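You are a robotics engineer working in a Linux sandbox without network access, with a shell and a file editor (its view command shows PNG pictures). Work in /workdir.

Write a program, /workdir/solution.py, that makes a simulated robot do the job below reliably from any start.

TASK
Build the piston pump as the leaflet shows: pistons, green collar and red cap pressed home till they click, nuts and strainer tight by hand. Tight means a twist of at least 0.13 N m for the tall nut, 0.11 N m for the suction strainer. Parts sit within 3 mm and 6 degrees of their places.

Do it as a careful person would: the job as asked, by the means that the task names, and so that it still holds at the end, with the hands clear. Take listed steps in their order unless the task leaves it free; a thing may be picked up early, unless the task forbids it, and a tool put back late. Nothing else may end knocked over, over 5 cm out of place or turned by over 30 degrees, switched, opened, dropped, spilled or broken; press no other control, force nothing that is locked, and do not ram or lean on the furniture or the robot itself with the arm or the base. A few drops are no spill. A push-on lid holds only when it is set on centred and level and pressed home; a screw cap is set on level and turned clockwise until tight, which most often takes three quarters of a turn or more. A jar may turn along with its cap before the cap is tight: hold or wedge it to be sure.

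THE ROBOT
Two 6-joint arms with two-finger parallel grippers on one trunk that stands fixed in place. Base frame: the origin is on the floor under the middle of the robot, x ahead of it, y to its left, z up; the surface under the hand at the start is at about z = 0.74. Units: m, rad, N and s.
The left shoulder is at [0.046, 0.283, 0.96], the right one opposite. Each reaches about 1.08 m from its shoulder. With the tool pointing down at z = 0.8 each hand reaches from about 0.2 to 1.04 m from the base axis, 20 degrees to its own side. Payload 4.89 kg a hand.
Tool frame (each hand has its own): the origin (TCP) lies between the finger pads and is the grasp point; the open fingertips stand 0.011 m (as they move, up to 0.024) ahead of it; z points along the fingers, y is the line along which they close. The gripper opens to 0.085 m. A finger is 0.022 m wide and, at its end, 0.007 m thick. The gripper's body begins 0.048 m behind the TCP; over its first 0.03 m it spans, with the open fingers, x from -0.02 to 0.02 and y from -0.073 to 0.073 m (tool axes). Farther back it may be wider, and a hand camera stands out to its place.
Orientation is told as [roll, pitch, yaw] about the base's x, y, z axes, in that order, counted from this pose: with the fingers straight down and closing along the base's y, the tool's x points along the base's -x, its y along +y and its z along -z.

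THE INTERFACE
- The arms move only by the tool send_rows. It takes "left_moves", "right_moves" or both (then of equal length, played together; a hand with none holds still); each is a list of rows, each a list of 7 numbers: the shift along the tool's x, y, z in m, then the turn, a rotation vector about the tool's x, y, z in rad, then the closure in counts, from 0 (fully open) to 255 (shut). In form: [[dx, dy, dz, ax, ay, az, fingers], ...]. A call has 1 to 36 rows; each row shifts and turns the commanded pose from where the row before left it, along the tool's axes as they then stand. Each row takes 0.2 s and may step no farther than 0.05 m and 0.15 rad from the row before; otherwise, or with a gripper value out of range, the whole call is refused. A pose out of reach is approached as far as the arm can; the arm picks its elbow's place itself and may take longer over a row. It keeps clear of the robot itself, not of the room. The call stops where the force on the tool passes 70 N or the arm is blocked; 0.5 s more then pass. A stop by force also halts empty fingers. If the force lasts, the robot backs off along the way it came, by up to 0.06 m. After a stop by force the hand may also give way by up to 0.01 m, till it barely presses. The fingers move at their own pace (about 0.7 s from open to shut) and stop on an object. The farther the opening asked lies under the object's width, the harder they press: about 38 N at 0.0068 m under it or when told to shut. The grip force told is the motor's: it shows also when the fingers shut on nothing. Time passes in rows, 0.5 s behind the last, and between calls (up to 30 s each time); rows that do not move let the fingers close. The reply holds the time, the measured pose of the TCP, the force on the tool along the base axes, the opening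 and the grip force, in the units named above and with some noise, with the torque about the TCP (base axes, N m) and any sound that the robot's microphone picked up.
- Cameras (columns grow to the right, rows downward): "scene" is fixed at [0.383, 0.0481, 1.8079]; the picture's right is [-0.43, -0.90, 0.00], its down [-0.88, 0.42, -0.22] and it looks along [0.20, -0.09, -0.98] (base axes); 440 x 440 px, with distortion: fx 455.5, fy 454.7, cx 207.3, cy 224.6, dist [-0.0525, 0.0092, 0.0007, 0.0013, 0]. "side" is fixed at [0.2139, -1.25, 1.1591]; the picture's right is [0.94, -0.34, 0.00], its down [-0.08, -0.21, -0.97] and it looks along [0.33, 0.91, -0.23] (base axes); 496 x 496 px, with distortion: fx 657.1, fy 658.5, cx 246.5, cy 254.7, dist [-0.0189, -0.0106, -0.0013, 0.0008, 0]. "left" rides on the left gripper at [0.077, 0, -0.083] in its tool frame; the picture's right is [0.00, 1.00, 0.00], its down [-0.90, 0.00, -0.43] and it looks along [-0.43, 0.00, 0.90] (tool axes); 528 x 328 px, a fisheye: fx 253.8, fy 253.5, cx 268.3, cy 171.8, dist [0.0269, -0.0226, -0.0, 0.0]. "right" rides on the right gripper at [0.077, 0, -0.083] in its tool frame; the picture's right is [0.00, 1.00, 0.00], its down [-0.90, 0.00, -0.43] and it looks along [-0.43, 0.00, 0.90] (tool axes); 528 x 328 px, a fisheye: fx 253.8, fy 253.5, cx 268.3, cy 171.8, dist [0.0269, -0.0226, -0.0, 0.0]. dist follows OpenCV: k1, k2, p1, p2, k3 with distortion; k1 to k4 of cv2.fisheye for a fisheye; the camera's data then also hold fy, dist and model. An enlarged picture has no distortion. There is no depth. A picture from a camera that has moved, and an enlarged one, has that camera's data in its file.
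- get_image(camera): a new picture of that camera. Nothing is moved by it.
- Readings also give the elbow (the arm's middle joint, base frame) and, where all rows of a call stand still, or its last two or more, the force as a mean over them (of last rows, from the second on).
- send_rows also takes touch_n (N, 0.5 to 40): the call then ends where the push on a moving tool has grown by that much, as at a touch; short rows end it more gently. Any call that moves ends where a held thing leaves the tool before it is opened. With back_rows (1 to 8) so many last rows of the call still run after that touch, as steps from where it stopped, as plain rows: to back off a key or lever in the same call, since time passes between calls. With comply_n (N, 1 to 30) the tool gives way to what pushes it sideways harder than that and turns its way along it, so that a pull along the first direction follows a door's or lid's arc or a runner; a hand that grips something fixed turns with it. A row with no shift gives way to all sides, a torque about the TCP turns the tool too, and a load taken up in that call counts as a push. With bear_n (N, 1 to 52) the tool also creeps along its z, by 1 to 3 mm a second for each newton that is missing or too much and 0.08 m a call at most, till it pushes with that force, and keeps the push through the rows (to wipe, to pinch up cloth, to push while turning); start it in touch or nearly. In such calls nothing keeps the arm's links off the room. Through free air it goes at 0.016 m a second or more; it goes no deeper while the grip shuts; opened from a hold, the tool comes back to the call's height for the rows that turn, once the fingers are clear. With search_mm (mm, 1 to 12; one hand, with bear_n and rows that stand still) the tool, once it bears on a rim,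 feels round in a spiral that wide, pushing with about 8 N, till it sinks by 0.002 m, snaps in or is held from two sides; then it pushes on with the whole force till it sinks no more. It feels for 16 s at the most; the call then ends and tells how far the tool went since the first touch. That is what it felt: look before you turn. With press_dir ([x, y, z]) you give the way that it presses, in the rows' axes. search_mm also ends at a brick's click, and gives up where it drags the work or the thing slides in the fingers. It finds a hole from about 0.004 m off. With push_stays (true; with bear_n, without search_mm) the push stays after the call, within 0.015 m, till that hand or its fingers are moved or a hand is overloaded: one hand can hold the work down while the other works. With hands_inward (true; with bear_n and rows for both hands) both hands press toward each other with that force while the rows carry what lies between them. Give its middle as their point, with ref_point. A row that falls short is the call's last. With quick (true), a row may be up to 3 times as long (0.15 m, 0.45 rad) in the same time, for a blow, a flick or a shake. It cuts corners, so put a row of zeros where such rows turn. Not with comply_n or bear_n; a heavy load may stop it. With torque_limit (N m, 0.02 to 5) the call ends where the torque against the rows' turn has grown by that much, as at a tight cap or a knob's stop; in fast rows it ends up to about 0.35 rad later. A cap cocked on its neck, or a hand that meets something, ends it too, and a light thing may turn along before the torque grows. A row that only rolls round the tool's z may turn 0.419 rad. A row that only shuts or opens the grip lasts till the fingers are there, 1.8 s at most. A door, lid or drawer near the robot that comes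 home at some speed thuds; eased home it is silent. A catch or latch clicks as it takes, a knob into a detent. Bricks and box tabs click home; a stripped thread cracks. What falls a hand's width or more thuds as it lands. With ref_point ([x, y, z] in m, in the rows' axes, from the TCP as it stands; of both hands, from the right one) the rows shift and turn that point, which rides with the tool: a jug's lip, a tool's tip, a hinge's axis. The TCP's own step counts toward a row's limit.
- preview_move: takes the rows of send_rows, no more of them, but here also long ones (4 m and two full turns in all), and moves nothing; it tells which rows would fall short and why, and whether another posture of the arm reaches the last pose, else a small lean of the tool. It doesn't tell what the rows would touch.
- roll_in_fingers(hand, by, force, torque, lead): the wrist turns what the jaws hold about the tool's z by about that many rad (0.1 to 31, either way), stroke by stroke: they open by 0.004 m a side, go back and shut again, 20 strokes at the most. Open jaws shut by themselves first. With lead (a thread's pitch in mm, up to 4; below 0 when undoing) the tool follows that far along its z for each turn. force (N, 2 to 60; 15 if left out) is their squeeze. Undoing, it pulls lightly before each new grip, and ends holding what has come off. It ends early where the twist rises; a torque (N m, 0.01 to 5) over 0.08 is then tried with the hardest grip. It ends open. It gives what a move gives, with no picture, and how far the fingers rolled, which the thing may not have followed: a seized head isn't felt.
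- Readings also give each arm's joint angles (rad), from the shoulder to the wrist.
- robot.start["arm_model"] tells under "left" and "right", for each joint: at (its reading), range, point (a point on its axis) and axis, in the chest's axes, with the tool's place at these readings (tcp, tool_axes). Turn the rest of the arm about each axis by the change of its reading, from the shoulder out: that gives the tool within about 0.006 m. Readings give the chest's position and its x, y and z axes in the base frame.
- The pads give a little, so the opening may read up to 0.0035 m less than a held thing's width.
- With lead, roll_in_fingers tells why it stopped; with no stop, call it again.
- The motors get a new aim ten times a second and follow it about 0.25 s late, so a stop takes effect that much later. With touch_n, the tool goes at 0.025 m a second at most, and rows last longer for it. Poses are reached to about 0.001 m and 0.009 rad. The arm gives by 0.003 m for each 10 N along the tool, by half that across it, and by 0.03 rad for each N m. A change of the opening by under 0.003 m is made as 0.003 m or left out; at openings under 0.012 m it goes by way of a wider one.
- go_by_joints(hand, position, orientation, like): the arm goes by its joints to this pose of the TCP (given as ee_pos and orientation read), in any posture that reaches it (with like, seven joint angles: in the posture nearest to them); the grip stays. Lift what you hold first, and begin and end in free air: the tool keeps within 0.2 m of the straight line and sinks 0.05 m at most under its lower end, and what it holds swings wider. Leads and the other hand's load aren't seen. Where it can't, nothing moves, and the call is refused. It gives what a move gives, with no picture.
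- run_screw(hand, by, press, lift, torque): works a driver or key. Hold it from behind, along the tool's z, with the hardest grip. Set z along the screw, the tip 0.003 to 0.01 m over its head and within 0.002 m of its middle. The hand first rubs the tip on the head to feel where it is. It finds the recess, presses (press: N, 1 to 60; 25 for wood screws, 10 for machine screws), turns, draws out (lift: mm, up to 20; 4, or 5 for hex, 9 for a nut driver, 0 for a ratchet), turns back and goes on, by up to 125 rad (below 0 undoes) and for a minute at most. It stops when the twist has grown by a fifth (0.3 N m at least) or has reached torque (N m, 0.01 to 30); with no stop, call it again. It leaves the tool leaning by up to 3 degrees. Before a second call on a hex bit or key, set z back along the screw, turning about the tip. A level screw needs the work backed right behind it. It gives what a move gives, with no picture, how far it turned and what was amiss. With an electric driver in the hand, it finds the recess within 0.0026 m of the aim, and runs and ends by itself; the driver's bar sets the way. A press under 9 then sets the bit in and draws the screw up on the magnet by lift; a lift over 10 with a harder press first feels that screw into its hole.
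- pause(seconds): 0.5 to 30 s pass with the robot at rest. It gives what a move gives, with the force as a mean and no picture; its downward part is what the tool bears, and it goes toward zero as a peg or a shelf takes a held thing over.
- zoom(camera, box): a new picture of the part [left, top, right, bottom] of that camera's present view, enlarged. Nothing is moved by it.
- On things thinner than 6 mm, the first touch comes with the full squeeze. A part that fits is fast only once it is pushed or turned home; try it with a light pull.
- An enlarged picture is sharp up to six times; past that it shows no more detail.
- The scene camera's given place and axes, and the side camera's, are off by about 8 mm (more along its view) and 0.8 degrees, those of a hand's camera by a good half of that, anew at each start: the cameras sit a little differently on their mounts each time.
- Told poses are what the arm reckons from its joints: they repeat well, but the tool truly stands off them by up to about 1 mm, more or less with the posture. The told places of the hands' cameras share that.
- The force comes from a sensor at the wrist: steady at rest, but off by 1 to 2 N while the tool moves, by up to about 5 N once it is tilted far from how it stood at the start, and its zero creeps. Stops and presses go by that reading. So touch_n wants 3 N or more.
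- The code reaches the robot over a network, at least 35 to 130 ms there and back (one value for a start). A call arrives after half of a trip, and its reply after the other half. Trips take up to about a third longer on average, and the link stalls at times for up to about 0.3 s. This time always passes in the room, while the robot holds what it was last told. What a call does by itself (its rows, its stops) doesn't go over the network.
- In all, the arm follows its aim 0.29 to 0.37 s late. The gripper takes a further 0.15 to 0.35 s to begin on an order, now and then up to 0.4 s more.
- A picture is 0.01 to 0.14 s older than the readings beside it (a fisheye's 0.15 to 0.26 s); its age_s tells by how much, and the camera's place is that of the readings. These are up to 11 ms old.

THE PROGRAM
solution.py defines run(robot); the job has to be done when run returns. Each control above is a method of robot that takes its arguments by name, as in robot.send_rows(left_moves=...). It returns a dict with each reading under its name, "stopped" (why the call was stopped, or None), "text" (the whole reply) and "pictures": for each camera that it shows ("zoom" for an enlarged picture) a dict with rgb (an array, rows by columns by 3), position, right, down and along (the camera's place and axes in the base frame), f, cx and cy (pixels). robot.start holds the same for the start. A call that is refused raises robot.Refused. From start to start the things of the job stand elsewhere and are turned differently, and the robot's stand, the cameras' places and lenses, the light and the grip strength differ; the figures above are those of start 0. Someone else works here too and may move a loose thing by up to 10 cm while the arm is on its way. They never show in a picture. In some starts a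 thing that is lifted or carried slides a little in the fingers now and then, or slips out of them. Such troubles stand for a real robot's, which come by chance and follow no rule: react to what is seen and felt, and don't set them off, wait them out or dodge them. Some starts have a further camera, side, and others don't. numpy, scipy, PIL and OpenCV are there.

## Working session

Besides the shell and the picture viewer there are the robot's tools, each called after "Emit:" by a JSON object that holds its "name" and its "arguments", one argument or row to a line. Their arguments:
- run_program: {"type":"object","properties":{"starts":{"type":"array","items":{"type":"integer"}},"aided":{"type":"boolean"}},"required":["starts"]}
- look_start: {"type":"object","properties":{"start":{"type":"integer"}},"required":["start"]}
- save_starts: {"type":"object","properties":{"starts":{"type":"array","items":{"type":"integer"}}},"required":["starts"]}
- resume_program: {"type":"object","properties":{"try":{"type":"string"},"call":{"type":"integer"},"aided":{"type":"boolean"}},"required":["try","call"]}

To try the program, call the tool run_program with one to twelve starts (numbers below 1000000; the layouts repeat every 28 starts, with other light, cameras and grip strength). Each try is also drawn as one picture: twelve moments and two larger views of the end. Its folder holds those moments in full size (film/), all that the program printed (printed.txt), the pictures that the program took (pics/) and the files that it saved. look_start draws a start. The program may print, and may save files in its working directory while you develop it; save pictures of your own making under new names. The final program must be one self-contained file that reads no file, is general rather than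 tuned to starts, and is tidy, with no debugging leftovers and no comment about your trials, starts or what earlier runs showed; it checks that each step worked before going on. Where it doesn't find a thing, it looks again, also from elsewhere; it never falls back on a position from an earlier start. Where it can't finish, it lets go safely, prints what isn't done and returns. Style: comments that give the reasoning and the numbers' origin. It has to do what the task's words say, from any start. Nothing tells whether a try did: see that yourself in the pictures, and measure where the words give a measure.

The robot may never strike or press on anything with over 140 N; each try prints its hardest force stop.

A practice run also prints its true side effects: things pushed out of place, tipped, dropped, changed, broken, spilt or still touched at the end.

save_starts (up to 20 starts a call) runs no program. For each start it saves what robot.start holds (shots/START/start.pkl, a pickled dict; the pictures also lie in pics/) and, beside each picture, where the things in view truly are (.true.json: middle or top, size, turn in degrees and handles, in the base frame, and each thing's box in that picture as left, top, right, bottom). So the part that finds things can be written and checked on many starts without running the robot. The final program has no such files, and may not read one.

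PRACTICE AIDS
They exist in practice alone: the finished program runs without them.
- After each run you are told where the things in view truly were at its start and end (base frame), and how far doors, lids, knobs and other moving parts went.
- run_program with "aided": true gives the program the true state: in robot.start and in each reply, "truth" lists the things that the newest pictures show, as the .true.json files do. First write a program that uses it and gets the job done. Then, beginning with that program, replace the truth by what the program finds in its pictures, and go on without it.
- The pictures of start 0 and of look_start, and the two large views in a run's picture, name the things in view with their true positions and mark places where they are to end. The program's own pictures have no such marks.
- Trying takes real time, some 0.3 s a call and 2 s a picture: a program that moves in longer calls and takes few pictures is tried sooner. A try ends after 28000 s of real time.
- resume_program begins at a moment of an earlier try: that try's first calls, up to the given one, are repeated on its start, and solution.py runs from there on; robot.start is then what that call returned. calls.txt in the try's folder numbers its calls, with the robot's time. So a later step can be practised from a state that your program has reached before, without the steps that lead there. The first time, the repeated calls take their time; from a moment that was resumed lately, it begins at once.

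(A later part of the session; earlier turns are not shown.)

```bash
cd /workdir && ls src && wc -l src/*.py && cat src/d_finding.py
```

```text
a_geometry.py
b_parts.py
c_vision.py
d_finding.py
e_hand.py
f_plan.py
g_cell.py
h_fetch.py
i_job.py
   211 src/a_geometry.py
   233 src/b_parts.py
   184 src/c_vision.py
   257 src/d_finding.py
   208 src/e_hand.py
   119 src/f_plan.py
   270 src/g_cell.py
   126 src/h_fetch.py
   267 src/i_job.py
  1875 total

# ------------------------------------------------------------------------------- finding things

# Hues as (log red/green, log green/blue), with the housing's deck taken as white.
HUES = {"grey": (0, 0), "red": (1.4, 0.05), "orange": (0.55, 0.57), "brass": (0.15, 0.5), "green": (-0.85, 0.6),
        "mat": (-0.45, 0.12), "blue": (-0.45, -0.45)}
COLOURS = np.array([*HUES, "dark"])
# Of a fit's quality: true ones reach 0.7 to 0.98, chance ones about 0.5; a faint one is worth a closer look.
FAINT, STRAY, LIKELY, SURE = 0.35, 0.45, 0.58, 0.8


def colour_names(colours):
    logs = np.log(np.nan_to_num(colours) + 0.04)
    hues = logs[..., :2] - logs[..., 1:]
    nearest = np.argmin([((hues - hue) ** 2).sum(axis=-1) for hue in HUES.values()], axis=0)
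    return COLOURS[np.where((nearest == 0) & (colours[..., 1] < 0.5), -1, nearest)]


class Thing:
    """A part that has been seen. It rests on a surface so high over the bench, or is a stray (level None) that
    lies on other things; rack is what holds it, if any."""

    def __init__(self, kind, frame, quality=1., level=0., rack=None):
        if kind.reversible and tilt_of(frame) > 110 * DEG:
            frame = frame @ upside_down(kind.height)[0]
        self.kind, self.frame, self.quality, self.level, self.rack = kind, frame, quality, level, rack

    @property
    def middle(self):
        return apply(self.frame, self.kind.middle)

    @property
    def outline(self):
        return apply(self.frame, self.kind.look(self.frame).shape.points)

    @property
    def askew(self):
        return self.kind.quarter_turns(self.frame) > 0.15

    def overlaps(self, other):
        if (self.kind is TRAY) != (other.kind is TRAY):
            return False
        for rack, part in ((self, other), (other, self)):
            if rack.kind is RACK and part.kind is not RACK:
                x, y, _ = apply(inverse(rack.frame), part.middle)
                return -22 < x < 10 and abs(y) < 70
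        return length((self.middle - other.middle)[:2]) < 0.75 * (self.kind.radius + other.kind.radius)


def judge(views, kind, frame, share, others=()):
    """The weight of a fit among its rivals, and the Thing. All attitudes are weighed by the part's fullest
    model; of two with the same outline, the one that also accounts for a hole weighs more."""
    def shown(shape):
        scores, counts = np.array([agreement(view, shape, frame, others) for view in views]).T
        return scores @ counts / max(counts.sum(), 1), counts.sum()
    look, (score, count) = kind.look(frame), shown(kind.side.shape)
    quality = (share + shown(look.shape)[0]) / 2 / look.clarity
    return (score - FAINT * kind.side.clarity) * np.sqrt(count), Thing(kind, frame, quality)


def weightiest(fits):
    return max(fits, key=lambda fit: fit[0], default=(0, None))[1]


def fits_of(view, kind, results, leeway, others=()):
    """Refines the results of a scan, and judges those that look like the part."""
    fits = []
    for score, frame in results:
        look = kind.look(frame)
        if score > 0.25 * look.clarity:
            share, frame = refine(view, look.shape, frame, leeway, pivot=kind.middle, others=others)
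            if view.painted(frame, look.patches) >= 0.5 and view.holds(apply(frame, kind.shape.points), 0).mean() > 0.9:
                fits.append(judge([view], kind, frame, share, others))
    return fits


def locate(view, kind, near, level, reach, fallen=True, others=()):
    """The best match for a part that rests within reach of a point, on a surface so high; or None."""
    spot = np.r_[near[:2], view.housing[2, 3] + level]
    fine = max(1.5 * view.pixel_size(spot), 0.4)
    step, fits = max(fine, 1., kind.radius / 30), []
    for rest, period in kind.rests + kind.falls * fallen:
        rest, look = shifted(rest, -apply(rest, kind.middle) * [1, 1, 0]), kind.look(rest)
        pace = np.clip(2.2 * step / np.linalg.norm(apply(rest, look.shape.points)[:, :2], axis=1).max(), 4 * DEG, 20 * DEG)
        turns = np.arange(-period / 2, period / 2, pace) if period else [0]
        results = scan(view, look.shape, [pose(spot, turn) @ rest for turn in turns], grid(reach, step), step, others, look.patches)
        # Coarse steps may leave the best on the next of its rings, or its holes beside the true ones.
        about = pose(apply(results[0][1], kind.middle))
        turned = [about @ pose(yaw=turn) @ inverse(about) @ results[0][1] for turn in span(pace / 2 * (period > 0), pace / 6)]
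        results = results[:4] + scan(view, look.shape, turned, grid(2, fine), fine, others, look.patches)[:1]
        leans = 0 < tilt_of(rest) < 60 * DEG     # on something, at no set angle
        fits += fits_of(view, kind, results, [2, 2, 1, 0.15, 0.15, 0.3] if leans else [2, 2, 0.3, 0, 0, period / 6], others)
    thing = weightiest(fits)
    return thing and Thing(kind, thing.frame, thing.quality, level)


def attitudes(kind):
    """All the ways in which a part may be turned about its middle, so close that its edges move by 6 mm at most."""
    step = min(6 / np.linalg.norm(kind.shape.points - kind.middle, axis=1).max(), 18 * DEG)
    steepest = 30 if kind is RING else 105 if kind.reversible else 181
    spins = np.arange(0, kind.period, 90 * DEG if kind is CAMSHAFT else step) if kind.period else [0]
    return [pose(yaw=turn, pitch=tilt) @ pose(yaw=spin) @ pose(-kind.middle) for tilt in np.arange(0, steepest * DEG, step)
            for turn in np.linspace(0, 2 * np.pi, int(2 * np.pi * np.sin(tilt) / step) + 1, endpoint=False) for spin in spins]


def stray(views, kind, low, high, others):
    """The best match in several views for a part in any attitude whose middle is near the line from low to high."""
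    def best_shifts(frames, shifts, step, others=()):
        results = []
        for frame in frames:
            shape = kind.look(frame).shape
            scores, counts = zip(*[edge_scores(view, shape, frame, shifts, step, others, 70) for view in views])
            weights = (np.array(counts) @ np.array(scores) / max(sum(counts), 1) - 0.15) * np.sqrt(sum(counts))
            results.append((weights.max(), shifted(frame, shifts[weights.argmax()])))
        return [frame for _, frame in sorted(results, key=lambda result: -result[0])]
    line = np.linspace(low, high, int(length(high - low) / 3)) - (low + high) / 2
    shifts = (line[:, None] + grid(7 + kind.radius / 4, 2)).reshape(-1, 3)
    rough = best_shifts([shifted(frame, (low + high) / 2) for frame in attitudes(kind)], shifts, 2)
    close = np.vstack([grid(2, 1) + UP * z for z in span(3, 1.5)])
    fits = []
    for frame in best_shifts(rough[:200], close, 1.2, others)[:25]:
        about = frame @ pose(kind.middle)

        def place(x, _=None):
            return about @ nudge(x) @ pose(-kind.middle)
        leeway = [2, 2, 2, 0.2, 0.2, 0.2 * (kind.period > 0)]
        x, share = adjust(views, kind.look(frame).shape, place, leeway, (7, 6, 5, 4, 3, 2, 2), others)
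        buried = np.mean(sum(shape.contains(apply(inverse(where) @ place(x), 0.7 * kind.shape.points + 0.3 * kind.middle))
                             for shape, where in others) > 0)
        if buried < 0.15:
            fits.append(judge(views, kind, place(x), share, others))
    thing = weightiest(fits)
    return thing and Thing(kind, thing.frame, thing.quality, None)


def slid(view, kind, held):
    """The pose of a part in the hand, if it is seen to have slid down the pads or swung between them since it
    was held so; else None. One picture tells little along its line of sight, so no other shift is looked for."""
    hand, middle = view.hand_pose, apply(held, kind.middle)
    play = grid(1.2, 0.6) @ hand[:3, :3].T
    swung = [hand @ pose(middle, pitch=pitch) @ pose(-middle) @ held for pitch in span(21 * DEG, 3 * DEG)]
    down = np.array([(x, y, -z) for x in span(0.5, 0.5) for y in span(1.2, 0.6) for z in np.arange(0, 12, 0.7)])
    kept, moved = scan(view, kind.shape, [hand @ held], play, 0.7), scan(view, kind.shape, swung, down @ hand[:3, :3].T, 0.7)
    # By chance the wider search gains up to 0.05; a slide of 3 mm costs the old pose 0.13 or more.
    return inverse(hand) @ moved[0][1] if moved[0][0] > max(kept[0][0] + 0.12, 0.45) else None


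def blobs(view, mask, level):
    """The patches of a mask that lie wholly in the picture: (mask, middle pixel, half size in mm, area)."""
    mask = cv2.morphologyEx(mask.astype(np.uint8), cv2.MORPH_OPEN, np.ones((2, 2)))
    count, labels, stats, _ = cv2.connectedComponentsWithStats(cv2.morphologyEx(mask, cv2.MORPH_CLOSE, np.ones((3, 3))))
    for label, (left, top, width, height, area) in enumerate(stats[1:], 1):
        centre = np.array([left + (width - 1) / 2, top + (height - 1) / 2])
        scale = view.pixel_size(view.on_level(centre, level))
        if area * scale ** 2 > 40 and min(left, top, mask.shape[1] - left - width, mask.shape[0] - top - height) > 0:
            yield labels == label, centre, max(width, height) * scale / 2, area * scale ** 2


def covered(view, things):
    """The mask of these things, each given by points on it."""
    mask = np.zeros(view.rgb.shape[:2], np.uint8)
    for points in things:
        cv2.fillConvexPoly(mask, cv2.convexHull(view.project(points).round().astype(np.int32)), 1)
    return mask


def arrivals(view, before, kind, known):
    """The pixels where a picture shows something of this part's size that an earlier one from the same place
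    did not, apart from the known things; the largest first."""
    pixels = np.dstack(np.indices(view.rgb.shape[:2])[::-1]).astype(float)
    pixels = before.project(view.on_level(pixels, view.housing[2, 3] + DECK / 2)).astype(np.float32)
    old, box = cv2.remap(before.smooth, pixels, None, cv2.INTER_LINEAR, borderMode=cv2.BORDER_REPLICATE), np.ones((3, 3))
    old *= np.median((view.smooth + 1) / (old + 1), axis=(0, 1))  # the exposure differs
    # An edge may have moved by a pixel; grain and soft shadows change less than this.
    new = (np.maximum(view.smooth - cv2.dilate(old, box), cv2.erode(old, box) - view.smooth) > 10 + 0.07 * old).any(axis=2)
    new &= (view.tint("blue mat") == 0) & (cv2.dilate(covered(view, known), np.ones((5, 5))) == 0)
    patches = blobs(view, cv2.morphologyEx(np.uint8(new), cv2.MORPH_CLOSE, np.ones((7, 7))), view.housing[2, 3])
    return [centre for _, centre, _, area in sorted(patches, key=lambda patch: -patch[3]) if area > 0.6 * kind.radius ** 2]


def things_in(view, kinds, known, fallen):
    """The matches for these kinds of parts in a picture, apart from the known things."""
    bench, blue, mask = view.housing[2, 3], view.tint("blue"), np.uint8(view.tint("blue mat") == 0)
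    # No part is 60 mm wide both ways. What is, is the leaflet or the bench beyond the mat, which a part may touch.
    size = 2 * int(30 / view.scale) + 1
    taken = cv2.morphologyEx(mask, cv2.MORPH_OPEN, np.ones((size, size)))
    mask[cv2.dilate(taken | covered(view, known), np.ones((3, 3))) > 0] = 0
    found = []
    for blob, centre, size, area in blobs(view, mask, bench):
        around = cv2.dilate(blob.astype(np.uint8), np.ones((9, 9))).astype(bool) & ~blob
        level = TRAY_TOP * (blue[around].mean() > 0.6)
        for kind in sorted([kind for kind in kinds if kind not in (RACK, TRAY)], key=lambda kind: abs(size - kind.radius)):
            amount = area * view.tint(kind.colours)[blob].mean()
            if 0.6 * kind.radius < size < 110 and amount > 0.4 * kind.radius ** 2:
                spot = view.on_level(centre, bench + level + 0.6 * kind.height)
                found.append(locate(view, kind, spot, level, max(size - kind.radius, 0) + 7, fallen))
                if found[-1] and found[-1].quality > SURE and size < 1.4 * kind.radius:
                    break                        # this part is all there is to the patch
    for _, centre, size, area in blobs(view, blue, bench):
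        kind = RACK if area < 12000 else TRAY                     # they cover some 6000 and 23000 square mm
        if kind in kinds and 50 < size < 130:
            found.append(locate(view, kind, view.on_level(centre, bench + 15), 0, 20))
    return [thing for thing in found if thing]


def free_mat(view):
    """Points on the bench, 3 mm or so apart, that have 25 mm of bare mat on all sides."""
    size = 2 * int(25 / view.scale) + 1
    mask = cv2.medianBlur(view.tint("mat").astype(np.uint8), 7)   # scratches and specks don't count
    rows, columns = np.nonzero(cv2.erode(mask, np.ones((size, size)), borderValue=0)[::4, ::4])
    return view.on_level(4. * np.c_[columns, rows], view.housing[2, 3])


def distinct(things):
    """Of things that claim the same place, the one that fits best."""
    kept = []
    for thing in sorted(things, key=lambda thing: -thing.quality):
        if not any(thing.overlaps(other) for other in kept):
            kept.append(thing)
    return kept


def find_housing(view, bench):
    """Its rim first, then its turn. None if it is not in the picture."""
    rim = Shape(4.).circle(70.5, DECK).circle(22, DECK).circle(11.15, SEAT - 0.7).drum([(71, 15), (71, DECK - 1)], bore=21, outline=False)
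    middle = view.on_level(np.array(view.rgb.shape[1::-1]) / 2, bench)
    score, frame = scan(view, rim, [pose(middle)], grid(300, 2.5), 2.5)[0]
    turned = scan(view, HOUSING, [frame @ pose(yaw=yaw) for yaw in span(np.pi, 4 * DEG)], grid(6, 2), 2, most=300)
    return turned[0][1] if score > 0.5 and turned[0][0] > 0.35 else None


def find_leaflet(view, near):
    """By its foot, with paper behind it and mat before it. None if it is not in the picture."""
    row = np.array([(0, y, 0) for y in span(CARD_HALF - 10, 20)])
    patches = [(row + (15 * CARD_LEAN, 0, 15), "grey dark"), (row - (12, 0, 0), "mat")]
    results = scan(view, CARD, [pose(near, turn) for turn in span(24 * DEG, 2 * DEG)], grid(170, 5), 5, patches=patches)
    return results[0][1] if results[0][0] > FAINT else None


def calibrate(views, housing):
    """The error of a camera's mount and the housing's pose, such that all views of it agree; with the
    share of its edges that they then show."""
    def place(x, view):
        view.correct(nudge(x[:6]))
        return shifted(housing, x[6:9]) @ pose(yaw=x[9])

    def misfit(x):
        return np.concatenate([(view.project(apply(place(x * leeway, view), marks)) - pixels).ravel()
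                               for view, pixels in zip(views, seen)] + [3 * x])
    marks, seen, leeway = HOUSING.points[::10], [], np.array([5, 5, 8, 0.01, 0.01, 0.01, 20, 20, 20, 0.05])
    for view in views:                           # each view by itself gives a first answer
        frames = [shifted(housing, UP * dz) @ pose(yaw=yaw) for dz in span(15, 3) for yaw in span(3 * DEG, 1.5 * DEG)]
        frame = scan(view, HOUSING, frames, grid(24, 1.5), 1.5, most=250)[0][1]
        seen.append(view.project(apply(refine(view, HOUSING, frame, [3, 3, 3, 0.02, 0.02, 0.02])[1], marks)))
    first = least_squares(misfit, np.zeros(10), loss="soft_l1").x * leeway
    x, share = adjust(views, HOUSING, lambda x, view: place(first + x, view), leeway, (3, 2, 2, 2))
    return nudge((first + x)[:6]), place(first + x, views[0]), share
```

```bash
cd /workdir && cat src/e_hand.py
```

```text
# ------------------------------------------------------------------------------------ the hands
# A hand's axes: origin at the TCP, z up the fingers, y along their closing, the camera behind (at -x).

class Trouble(Exception):
    """A step did not work; it may on another attempt."""


class Hopeless(Exception):
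    """Another attempt would only repeat this one."""


class Hand:
    FLIP = np.array([-1, 1, -1])                 # from the hand's axes to the tool's
    CAMERA = (-77, 0, 83)
    # The arm, from robot.start["arm_model"]: upper arm and forearm together, then the wrist's offsets.
    ARM, ASIDE, OUTWARD, WRIST = 817., 134., 100., 242.
    WOUND = 160 * DEG                            # the last joint has 175 degrees each way

    def __init__(self, robot, side):
        self.robot, self.side, self.sign = robot, side, 1 if side == "left" else -1
        self.offset, self.sounds = np.zeros(3), ""
        # The told places of TCP and camera disagree by a fixed shift of about 1 mm. Everything is found
        # with the camera, so the TCP's readings are brought into line with it.
        picture = self.read(robot.start)["pictures"][side]
        self.offset = origin(camera_of(picture)) - apply(self.pose, self.CAMERA)
        self.read(robot.start)
        self.aim, self.closure = self.pose, 0    # what the robot was last told; its rows count from there
        self.arrivals = 0                        # how many free moves have confirmed that aim
        self.clear = None                        # where the last free move ended, if it did: a place to back out to
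        self.balked = []                         # the goals of the free moves that did not get there
        self.load = None                         # the Grip, while it holds a part
        chest = np.array(robot.start["chest position"])
        self.base = (chest + robot.start["arm_model"][side]["point"][0]) * 1000
        self.lens = inverse(self.pose) @ camera_of(picture)
        self.fisheye = picture["f"], np.array([picture["cx"], picture["cy"]]), np.array(picture["rgb"].shape[1::-1])
        # The calibration: the camera's true place, the colour of grey, the housing as this arm reckons.
        self.mount_error, self.white, self.housing = np.eye(4), np.ones(3), None

    def read(self, reply):
        roll, pitch, yaw = reply[self.side + "_orientation"]
        self.pose = pose(np.array(reply[self.side + "_ee_pos"]) * 1000 + self.offset, yaw, pitch, roll)
        self.opening = reply[self.side + "_grip_width"] * 1000
        self.force = length(reply[self.side + "_wrist_force"])
        self.torque = reply[self.side + "_wrist_torque"][2]       # against a clockwise turn
        self.sounds += reply.get("heard") or ""
        return reply

    # ---- what the arm can do

    def posture(self, frame):
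        """The reach that the arm has to spare at this pose, and the angle of its last joint."""
        wrist = apply(frame, UP * self.WRIST) - self.base
        aside = np.arcsin(min(self.ASIDE / length(wrist[:2]), 1))
        ahead = polar(1, np.arctan2(wrist[1], wrist[0]) + self.sign * aside)
        outward = np.cross(np.cross(UP, ahead), frame[:3, 2])
        end = wrist - self.OUTWARD * outward / length(outward)
        return self.ARM - np.hypot(end @ ahead, end[2]), np.arctan2(-outward @ frame[:3, 1], outward @ frame[:3, 0])

    def spare_reach(self, frame):
        return self.posture(frame)[0]

    def twist(self, frame):
        return self.posture(frame)[1]

    def cramped(self, frame):
        """Whether the wrist would meet the arm's own shoulder, which it does within 155 mm, or the other arm."""
        wrist = apply(frame, UP * self.WRIST)
        near = min(self.ARM - self.spare_reach(frame), length((wrist - self.base)[:2]) - 20)
        return near < 165 or (wrist[0] < 330 and self.sign * wrist[1] < -170)

    def has_balked(self, frame):
        """Whether the arm has failed to get to a pose much like this one."""
        return any(length(origin(frame) - origin(goal)) < 40 and np.abs(frame - goal)[:3, :3].max() < 0.3 for goal in self.balked)

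    def within_reach(self, frame, spare=15):
        """The pose, drawn towards the arm's base or away from the trunk as far as need be."""
        inward = (self.base - origin(frame)) * [1, 1, 0]
        for _ in range(200):
            if self.spare_reach(frame) < spare:
                frame = shifted(frame, inward * 5 / length(inward))
            elif self.cramped(frame):
                frame = shifted(frame, (5, 0, 0))
            else:
                break
        return frame

    # ---- rows

    def row(self, move=np.eye(4)):
        turn = Rotation.from_matrix(move[:3, :3]).as_rotvec()
        return [*map(float, np.r_[self.FLIP * origin(move) / 1000, self.FLIP * turn]), self.closure]

    def rows_to(self, goal, step, eased=False):
        """Rows from the aim to the goal, turning the way round that the wrist allows."""
        start, end = (np.r_[origin(frame), Rotation.from_matrix(frame[:3, :3]).as_euler("xyz")[::-1]]
                      for frame in (self.aim, goal))
        change = end - start
        change[3] += 2 * np.pi * round((self.twist(goal) - self.twist(self.aim) - change[3]) / (2 * np.pi))
        count = max(length(change[:3]) / step, np.abs(change[3:]).sum() / 0.145, 0.5)
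        shares = np.linspace(0, 1, int(np.ceil(count * (1.5 if eased else 1))) + 1)
        if eased:                                # starts and ends gently, at 1.5 times the mean speed midway
            shares = shares ** 2 * (3 - 2 * shares)
        frames = [pose(now[:3], *now[3:]) for now in start + shares[:, None] * change]
        self.aim = goal
        return [self.row(inverse(a) @ b) for a, b in zip(frames, frames[1:])]

    def spin_rows(self, angle, pace=0.41):
        """Rows that only roll round the fingers, by at most pace each."""
        count = int(np.ceil(abs(angle) / pace))
        self.aim = self.aim @ pose(yaw=angle)
        return [self.row(pose(yaw=angle / max(count, 1)))] * count

    def finger_rows(self, opening):
        closure = int(np.clip(round((85 - opening) / 0.3333), 0, 255))       # 255 counts span the 85 mm
        changed, self.closure = closure != self.closure, closure
        return [self.row()] * changed

    def send(self, rows, **options):
        """Plays the rows; returns why they were stopped, or None."""
        for first in range(0, len(rows), 36):
            reply = self.read(self.robot.send_rows(**{self.side + "_moves": rows[first:first + 36]}, **options))
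            if reply["stopped"]:
                self.aim, self.arrivals = self.pose, 0
            # The pads give by up to 3.5 mm; a nut may be caught across its corners.
            if self.load and ("left the tool" in (reply["stopped"] or "") or not -4.5 < self.opening - self.load.width < 3.2):
                self.aim, self.arrivals = self.pose, 0
                raise Trouble(f"the {self.load.kind.name} is not in the fingers as it should be")
            if reply["stopped"]:
                return reply["stopped"]
        return None

    # ---- moves

    def move(self, *goals):
        """Through free air."""
        self.clear = None
        stopped = self.send([row for goal in goals for row in self.rows_to(goal, 45, eased=True)])
        miss = inverse(self.aim) @ self.pose
        if stopped or length(origin(miss)) > 10:
            self.aim, self.arrivals = self.pose, 0
            self.balked.append(goals[-1])
            raise Trouble(f"the {self.side} arm did not get where it was sent: {stopped or 'out of reach'}")
        # After a contact the robot's aim is not known exactly. The arm arrives within 1 mm of it, by
        # chance on either side, so the mean of the arrivals since then tells it.
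        self.arrivals = min(self.arrivals + 1, 5)
        self.aim = self.aim @ nudge(np.r_[origin(miss), Rotation.from_matrix(miss[:3, :3]).as_rotvec()] / self.arrivals)
        self.clear = goals[-1]

    def settle(self, goal):
        """Moves there, and asks once more if it stays off by more than the joints' steps or a touch explain."""
        for _ in range(3):
            self.move(goal)
            if length(origin(self.pose) - origin(goal)) < 0.9 or self.force > 7:
                return
            self.arrivals = min(self.arrivals, 1)

    def feel(self, goal, touch=5., step=1.5):
        """Goes slowly till the goal or a touch; returns how far it stayed short."""
        way = origin(goal) - origin(self.aim)
        self.send(self.rows_to(goal, step), touch_n=touch)
        return float((origin(goal) - origin(self.pose)) @ way / max(length(way), 1e-6))

    def grope(self, way):
        """Feels round in a spiral for the hole beside which the held part has come down."""
        along = self.FLIP * (self.aim[:3, :3].T @ way)
        self.send([self.row()] * 8, bear_n=9, search_mm=3.5, press_dir=[float(v) for v in along])

    def turn(self, angle, pace, **options):
        """Turns clockwise round the fingers; returns how far it got."""
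        before = self.twist(self.pose)
        self.send(self.spin_rows(-angle, pace), **options)
        return before - self.twist(self.pose)

    def unscrew(self):
        """Ends holding what has come off."""
        self.read(self.robot.roll_in_fingers(hand=self.side, by=-31, lead=-1.5, force=30))
        self.aim, self.arrivals, self.closure = self.pose, 0, 255

    def open_to(self, opening):
        self.send(self.finger_rows(opening))

    def let_go(self):
        """Opens just enough to free the load, and draws the fingers back along themselves."""
        grip, self.load = self.load, None
        self.open_to(grip.width + 7)
        self.move(self.aim @ pose(UP * grip.rise()))

    # ---- the camera

    def view(self, box):
        self.read(self.robot.pause(seconds=0.5))                  # a picture is up to 0.26 s old
        picture = self.robot.zoom(camera=self.side, box=[int(round(v)) for v in box])["pictures"]["zoom"]
        return View(picture, self.pose, self.opening, self.mount_error, self.white, self.housing)

    def look(self, point, size):
        """An enlarged picture that spans size mm about the point."""
        f, centre, pixels = self.fisheye
        x, y, z = apply(inverse(self.pose @ self.lens @ self.mount_error), point)
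        middle = centre + f * np.arctan2(np.hypot(x, y), z) * np.array([x, y]) / max(np.hypot(x, y), 1e-6)
        half = np.clip(f * np.arctan(size / 2 / length([x, y, z])), 44, 150)       # 44: six times enlarged
        middle = np.clip(middle, half, pixels - half)
        return self.view([*(middle - half), *(middle + half)])

    def facing(self, point, distance, yaw, slant=25.5 * DEG):
        """The pose in which the camera looks at the point, so much off the vertical."""
        frame = pose(yaw=yaw, pitch=25.5 * DEG - slant)
        return self.within_reach(shifted(frame, point - apply(frame @ self.lens, UP * distance)))
```

```bash
cd /workdir && cat src/g_cell.py
```

```text
# ------------------------------------------------------------------------- moving about the bench

def thinned(points, step):
    return np.unique(np.round(points / step), axis=0) * step


class Bench:
    """The two hands, and what they know of the things around the housing."""
    GAP = 4.                                     # between a pad and the part, before the fingers close
    # Where to look for parts, from the housing: a first round covers the mat, the rest overlap it.
    SPOTS = ([(x, y) for y in (300, 80, -170, -430) for x in (100, -110)]
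             + [(0, y) for y in (-500, -300, 0, 190, 450)] + [(230, y) for y in (350, 100, -150, -420)])

    def __init__(self, robot):
        self.hands = [Hand(robot, "left"), Hand(robot, "right")]
        self.active = self.hands[1]
        self.housing = pose((600, 0, 740))       # until it is found; the task gives the bench's height
        self.loose, self.fitted, self.slots = [], [], list(RACK_SLOTS)
        self.bare, self.snags = np.zeros((0, 3)), np.zeros((0, 3))    # points of free mat; where fingers were stopped
        self.leaflet = None                      # its pose, once it has been seen
        self.vain = []                           # each (kind, point) of a close look that did not find it
        self.album = {}                          # for a spot, the hand that looked at it and what it saw

    # ---- what is in the way

    def pump(self):
        """Points on the housing, its fixture and all that has been fitted, in the housing's axes."""
        fixture = [Shape(6.).polygon(rectangle(-a, a, -a, a), z).points for a, z in ((91, 7.3), (80, 16))]
        return np.vstack([*fixture, HOUSING.points, *[apply(step.place, step.kind.shape.points) for step in self.fitted]])

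    def obstacles(self, without=None):
        """Points on top of everything that stands on the bench."""
        things = [thing.outline for thing in self.loose if thing is not without]
        return np.vstack([self.snags, apply(self.housing, self.pump()), *things])

    def solids(self, housing, without=None):
        """The (shape, pose) of the pump's parts and of the loose ones."""
        return [(HOUSING, housing), *[(step.kind.shape, housing @ step.place) for step in self.fitted],
                *[(thing.kind.shape, thing.frame) for thing in self.loose if thing is not without and thing.quality > LIKELY]]

    def room(self, frame, opening, obstacles):
        """How far the hand, coming down along its fingers to this pose, keeps from the obstacles. Its outline
        was measured: fingers 22 by 8 mm for the last 18 mm, widening to the knuckles; camera; body."""
        x, y, z = apply(inverse(frame), obstacles).T
        rise = z + tip_depth(opening)
        fingers = np.max([np.abs(x) - np.interp(rise, [18, 36, 38], [11, 13.5, 19.5]),
                          np.abs(y) - opening / 2 - np.interp(rise, [18, 48, 75], [8, 31, 42]), -rise,
                          np.minimum(opening / 2 - self.GAP - np.abs(y), 40 - rise)], axis=0)
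        camera = np.max([np.abs(x + 83) - 20, np.abs(y) - 20, 77 - z], axis=0)
        return float(np.min([fingers, camera, np.maximum(np.hypot(x, y) - 58, 80 - z)]))

    def bumps(self, frame):
        """Whether camera, knuckles, body or wrist come within 5 mm of the bench or the leaflet."""
        corners = [(*corner, z) for box, z in ((rectangle(-103, 0, -20, 20), 77), (rectangle(-20, 20, -70, 70), 50)) for corner in box]
        points = apply(frame, [*corners, *loop(45, 80), *loop(50, 150), *loop(60, 220)])
        hits = points[:, 2] < self.housing[2, 3] + 5
        if self.leaflet is not None:
            x, y, z = apply(inverse(self.leaflet), points).T
            hits |= (x > z * CARD_LEAN - 6) & (np.abs(y) < CARD_HALF + 5) & (z < CARD_TOP + 5)
        return hits.any()

    def strain(self, hand, frame, opening=0., obstacles=None):
        """How awkward a pose is for the hand; infinite if it cannot be taken."""
        spare, twist = hand.posture(frame)
        spare = min(spare, hand.spare_reach(shifted(frame, UP * 50)))
        # Leaning far over towards the robot, the forearm would come down to the bench.
        folded = tilt_of(frame) > 35 * DEG and frame[0, 2] < 0.49 * np.sin(tilt_of(frame))
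        if spare < 3 or abs(twist) > hand.WOUND + 3 * DEG or folded or hand.cramped(frame) or self.bumps(frame):
            return np.inf
        room = 8 if obstacles is None else min(self.room(frame, opening, obstacles), 8)
        ease = min(spare, hand.ARM - 165 - spare, 100) - 500 * hand.has_balked(frame)
        return np.inf if room < 0 else 8 - room + 2 - ease / 50 + 0.5 * abs(twist) + 0.3 * abs(yaw_of(frame))

    def around(self, point, without=None):
        """The obstacles near a point, continued down to the bench for the sake of a leaning hand."""
        tops = self.obstacles(without)
        tops = tops[np.linalg.norm((tops - point)[:, :2], axis=1) < 330]
        points = np.vstack([tops, *[thinned(tops, 3) - UP * depth for depth in range(15, 120, 15)]])
        return points[points[:, 2] > self.housing[2, 3]]

    def travel(self, hand, goal):
        """Up, across and down, no higher than what stands on the way asks for."""
        hang, spread = 25, 75 + 300 * np.sin(max(tilt_of(hand.aim), tilt_of(goal)))
        if hand.load:
            hang, spread = max(32, length(origin(hand.load.frame))), spread + hand.load.kind.radius
        here, there = origin(hand.aim), origin(goal)
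        corners = []
        for end in (here, there) if self.leaflet is not None and abs(here[1] - there[1]) > 100 else ():
            behind = apply(inverse(self.leaflet), end)[0] + 60
            if behind > 0:                       # a place beside the leaflet is left and entered from the front
                corners.append(end - behind * self.leaflet[:3, 0])
        route = [here, *corners, there]
        passed = np.vstack([np.linspace(a, b, 30) for a, b in zip(route, route[1:])])
        tops = self.obstacles()
        near = cKDTree(passed[:, :2]).query(tops[:, :2])[0] < spread
        height = max(tops[near, 2].max(initial=self.housing[2, 3]) + hang + 12, min(here[2], there[2]))
        legs = [hand.aim]
        for point, turned in zip(route, [hand.aim] * (len(route) - 1) + [goal]):
            legs.append(hand.within_reach(shifted(turned, np.r_[point[:2], max(point[2], height)] - origin(turned)), 3))
        hand.move(*[b for a, b in zip(legs, legs[1:] + [goal]) if not np.allclose(a, b, atol=0.01)] or [goal])

    def rest(self, hand):
        """Sends a hand out of the way, high up on its own side."""
        aside = pose((400, hand.sign * 550, 1050))
        if length(origin(hand.aim) - origin(aside)) > 20:
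            self.travel(hand, aside)

    def use(self, hand):
        self.rest(self.hands[hand is self.hands[0]])
        self.active = hand

    def nearest_hand(self, frame):
        """The hand in use if it gets there with ease, else the one that has more reach to spare."""
        return max(self.hands, key=lambda hand: min(hand.spare_reach(frame), 100) + 30 * (hand is self.active)
                   + min(hand.sign * frame[1, 3] + 150, 0))

    # ---- looking

    def calibrate(self):
        """Finds the housing, and has each hand look at it from five sides."""
        right, found = self.hands[1], None
        self.use(right)
        for x, y in ((560, -100), (560, 150), (560, -350), (400, -100)):
            right.move(right.within_reach(pose((x, y, 1110))))
            found = find_housing(right.view((148, 0, 388, 240)), self.housing[2, 3])
            if found is not None:
                break
        else:
            raise Trouble("the housing was not found")
        self.housing = found
        for hand in self.hands[::-1]:
            self.use(hand)
            middle, views = apply(self.housing, UP * DECK), []
            for yaw, slant, distance in ((0, 25.5, 240), (0, 0, 240), (75, 25.5, 220), (0, 35, 320), (-75, 25.5, 220)):
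                self.travel(hand, hand.facing(middle, distance, yaw * DEG, slant * DEG))
                views.append(hand.look(middle, 190))
            hand.mount_error, hand.housing, share = calibrate(views, self.housing)
            if share < 0.6:
                raise Trouble(f"the {hand.side} camera could not be calibrated")
            deck = apply(hand.housing, np.vstack([loop(radius, DECK, 20) for radius in (30, 38, 45)]))
            hand.white = np.nanmedian(np.vstack([view.colours(deck) for view in views]), axis=0)
            self.housing = hand.housing

    def overlook(self, spot, hand=None):
        """A picture of 0.36 m of the bench about a spot, told from the housing; with the hand that took it."""
        point = origin(self.housing) + (*spot, 0)
        # The hand stays upright, 0.32 m over the bench, and never goes farther ahead than the housing's rim.
        frame = pose(point + (min(-8, 60 - spot[0]), 0, 320))
        hand = hand or self.nearest_hand(frame)
        self.use(hand)
        self.travel(hand, hand.within_reach(frame))
        hand.open_to(85)
        return hand, hand.look(point, 360)

    def survey(self, spot, kinds, thorough=True):
        """Notes what rests on mat and tray about a spot; if thorough, also faint matches and parts that have
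        fallen over."""
        hand, view = self.overlook(spot, self.album.get(spot, [None])[0])
        others = [thing.outline for thing in self.loose if thing.kind not in [*kinds, TRAY] and thing.quality > LIKELY]
        things = [thing for thing in things_in(view, kinds, [apply(hand.housing, self.pump()), *others], thorough)
                  if thing.quality > (FAINT if thorough else LIKELY) and self.worth_a_look(thing.kind, thing.middle)]
        self.loose = distinct(self.loose + things)
        self.bare = thinned(np.vstack([self.bare, free_mat(view)]), (30, 30, 20))
        return hand, view

    def misses(self, kind, point):
        return sum(other is kind and length((point - where)[:2]) < 12 for other, where in self.vain)

    def worth_a_look(self, kind, point):
        """Not so what is printed on the leaflet, nor a place that has been searched closely twice."""
        x, y, _ = (-1, 0, 0) if self.leaflet is None else apply(inverse(self.leaflet), point)
        return (x < 5 or abs(y) > CARD_HALF) and self.misses(kind, point) < 2

    def known(self, kind):
        things = [thing for thing in self.loose if thing.kind is kind]
        if kind is PISTON:
            things += [Thing(PISTON, rack.frame @ slot, rack.quality, rack=rack) for rack in self.known(RACK) for slot in self.slots]
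        return things

    def missing(self):
        had = [thing.kind for kind in KINDS for thing in self.known(kind) if thing.quality > LIKELY]
        had += [step.kind for step in self.fitted]
        return [kind for kind in KINDS if had.count(kind) < kind.count]

    def take_stock(self):
        for aside in (0, 130, -130):
            if self.leaflet is None:
                near = origin(self.housing) + (210, aside, 0)
                self.travel(self.active, self.active.facing(near, 540, 0))
                self.leaflet = find_leaflet(self.active.look(near, 750), near)
        for spot in self.SPOTS[:8]:
            self.album[spot] = self.survey(spot, [kind for kind in KINDS if kind is not PISTON], thorough=False)
        for spot in self.SPOTS[8:]:
            if self.missing():
                self.survey(spot, self.missing())
        self.album[0, 0] = self.overlook((0, 0))

    def search(self, kind, near):
        """Looks for a part that is gone: near a point first, then farther and farther from it."""
        near = tuple((near - origin(self.housing))[:2])
        for spot in [near, *sorted(self.SPOTS, key=lambda spot: (spot not in self.album, length(np.subtract(spot, near))))]:
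            if kind not in self.missing():
                return
            hand, view = self.survey(spot, self.missing())
            for thing in sorted(self.known(kind), key=lambda thing: -thing.quality):
                if thing.quality <= LIKELY and kind in self.missing():
                    self.inspect(self.nearest_hand(pose(thing.middle)), thing, 0)
            if spot in self.album:               # what has come to lie on something shows as a change
                fitted = [apply(hand.housing @ step.place, step.kind.shape.points) for step in self.fitted if spot != (0, 0)]
                known = fitted + [thing.outline for thing in self.loose if thing.kind.radius < 30 and thing.quality > LIKELY]
                for pixel in arrivals(view, self.album[spot][1], kind, known)[:3]:
                    point = view.on_level(pixel, hand.housing[2, 3] + DECK / 2)
                    if kind in self.missing() and self.worth_a_look(kind, point):
                        self.vain += [(kind, point)] * 2
                        self.examine(hand, kind, view, pixel)

    def examine(self, hand, kind, view, pixel):
        """Looks from three sides at what a pixel showed, and notes the part if that is it."""
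        bench = hand.housing[2, 3]
        over_pump = length((view.on_level(pixel, bench + DECK) - origin(hand.housing))[:2]) < 100
        low, high = (view.on_level(pixel, bench + z) for z in (3, (100 if over_pump else 45) + kind.height / 2))
        middle, views = (low + high) / 2, []
        self.use(hand)
        for yaw, slant in ((0, 25), (-80, 28), (80, 28), (0, 5), (-40, 40), (40, 40)):
            frame = hand.facing(middle, 210 + 2 * kind.radius, yaw * DEG, slant * DEG)
            if len(views) < 3 and self.strain(hand, frame, 85, self.around(middle)) < np.inf:
                self.travel(hand, frame)
                views.append(hand.look(middle, 80 + 2 * max(kind.radius, kind.height / 2)))
        thing = views and stray(views, kind, low, high, self.solids(hand.housing))
        if thing and thing.quality > STRAY:
            self.loose.append(Thing(kind, thing.frame, 1., None))
            self.vain = []

    def inspect(self, hand, thing, yaw):
        """Looks closely at a part, from two sides if need be, and corrects its pose. Forgets it if it is gone."""
        kind, obstacles, found = thing.kind, self.around(thing.middle), None
        top = thing.outline[:, 2].max()
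        over = [hand.within_reach(pose((*thing.middle[:2], top + 50 + 1.5 * max(kind.radius, 20) + higher), turn), 8)
                for turn in (yaw, 0) for higher in (0, 30, 60)]
        over = [frame for frame in over if self.strain(hand, frame) < np.inf and self.room(frame, 85, obstacles) > 8]
        self.use(hand)
        afar = [hand.facing(thing.middle, 250, 0, slant * DEG) for slant in (10, 25, 40)]
        for frame in over[:1] + [frame for frame in afar if not self.bumps(frame)][:1]:
            self.travel(hand, frame)
            hand.open_to(85)
            view = hand.look(thing.middle, max(85, 2.6 * kind.radius, 1.6 * kind.height))
            found = locate(view, kind, thing.middle, thing.level, 10)
            if found and found.quality > LIKELY:
                thing.frame, thing.quality = found.frame, found.quality
                if kind is RACK:
                    self.slots = [slot for slot in RACK_SLOTS if view.painted(thing.frame @ slot, PISTON.side.patches[:1]) > 0.5]
                return True
        self.loose.remove(thing)
        self.vain.append((kind, thing.middle))
        if found and found.quality > 0.2 and self.misses(kind, thing.middle) > 1 and kind is not RACK:
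            self.examine(hand, kind, view, view.project(thing.middle))       # something is there: it may lean
        return False

    def oversee(self, hand):
        """Brings the camera over the pump. The housing has some play in its fixture and shifts under a push."""
        middle = apply(hand.housing, UP * DECK)
        self.travel(hand, hand.facing(middle, 240, 0))
        hand.open_to(85)
        share, found = refine(hand.look(middle, 190), HOUSING, hand.housing, [2, 2, 0, 0, 0, 0.02], others=self.solids(hand.housing)[1:])
        if share > 0.5:
            change = inverse(hand.housing) @ found
            for each in self.hands:
                each.housing = each.housing @ change
            self.housing = hand.housing
```

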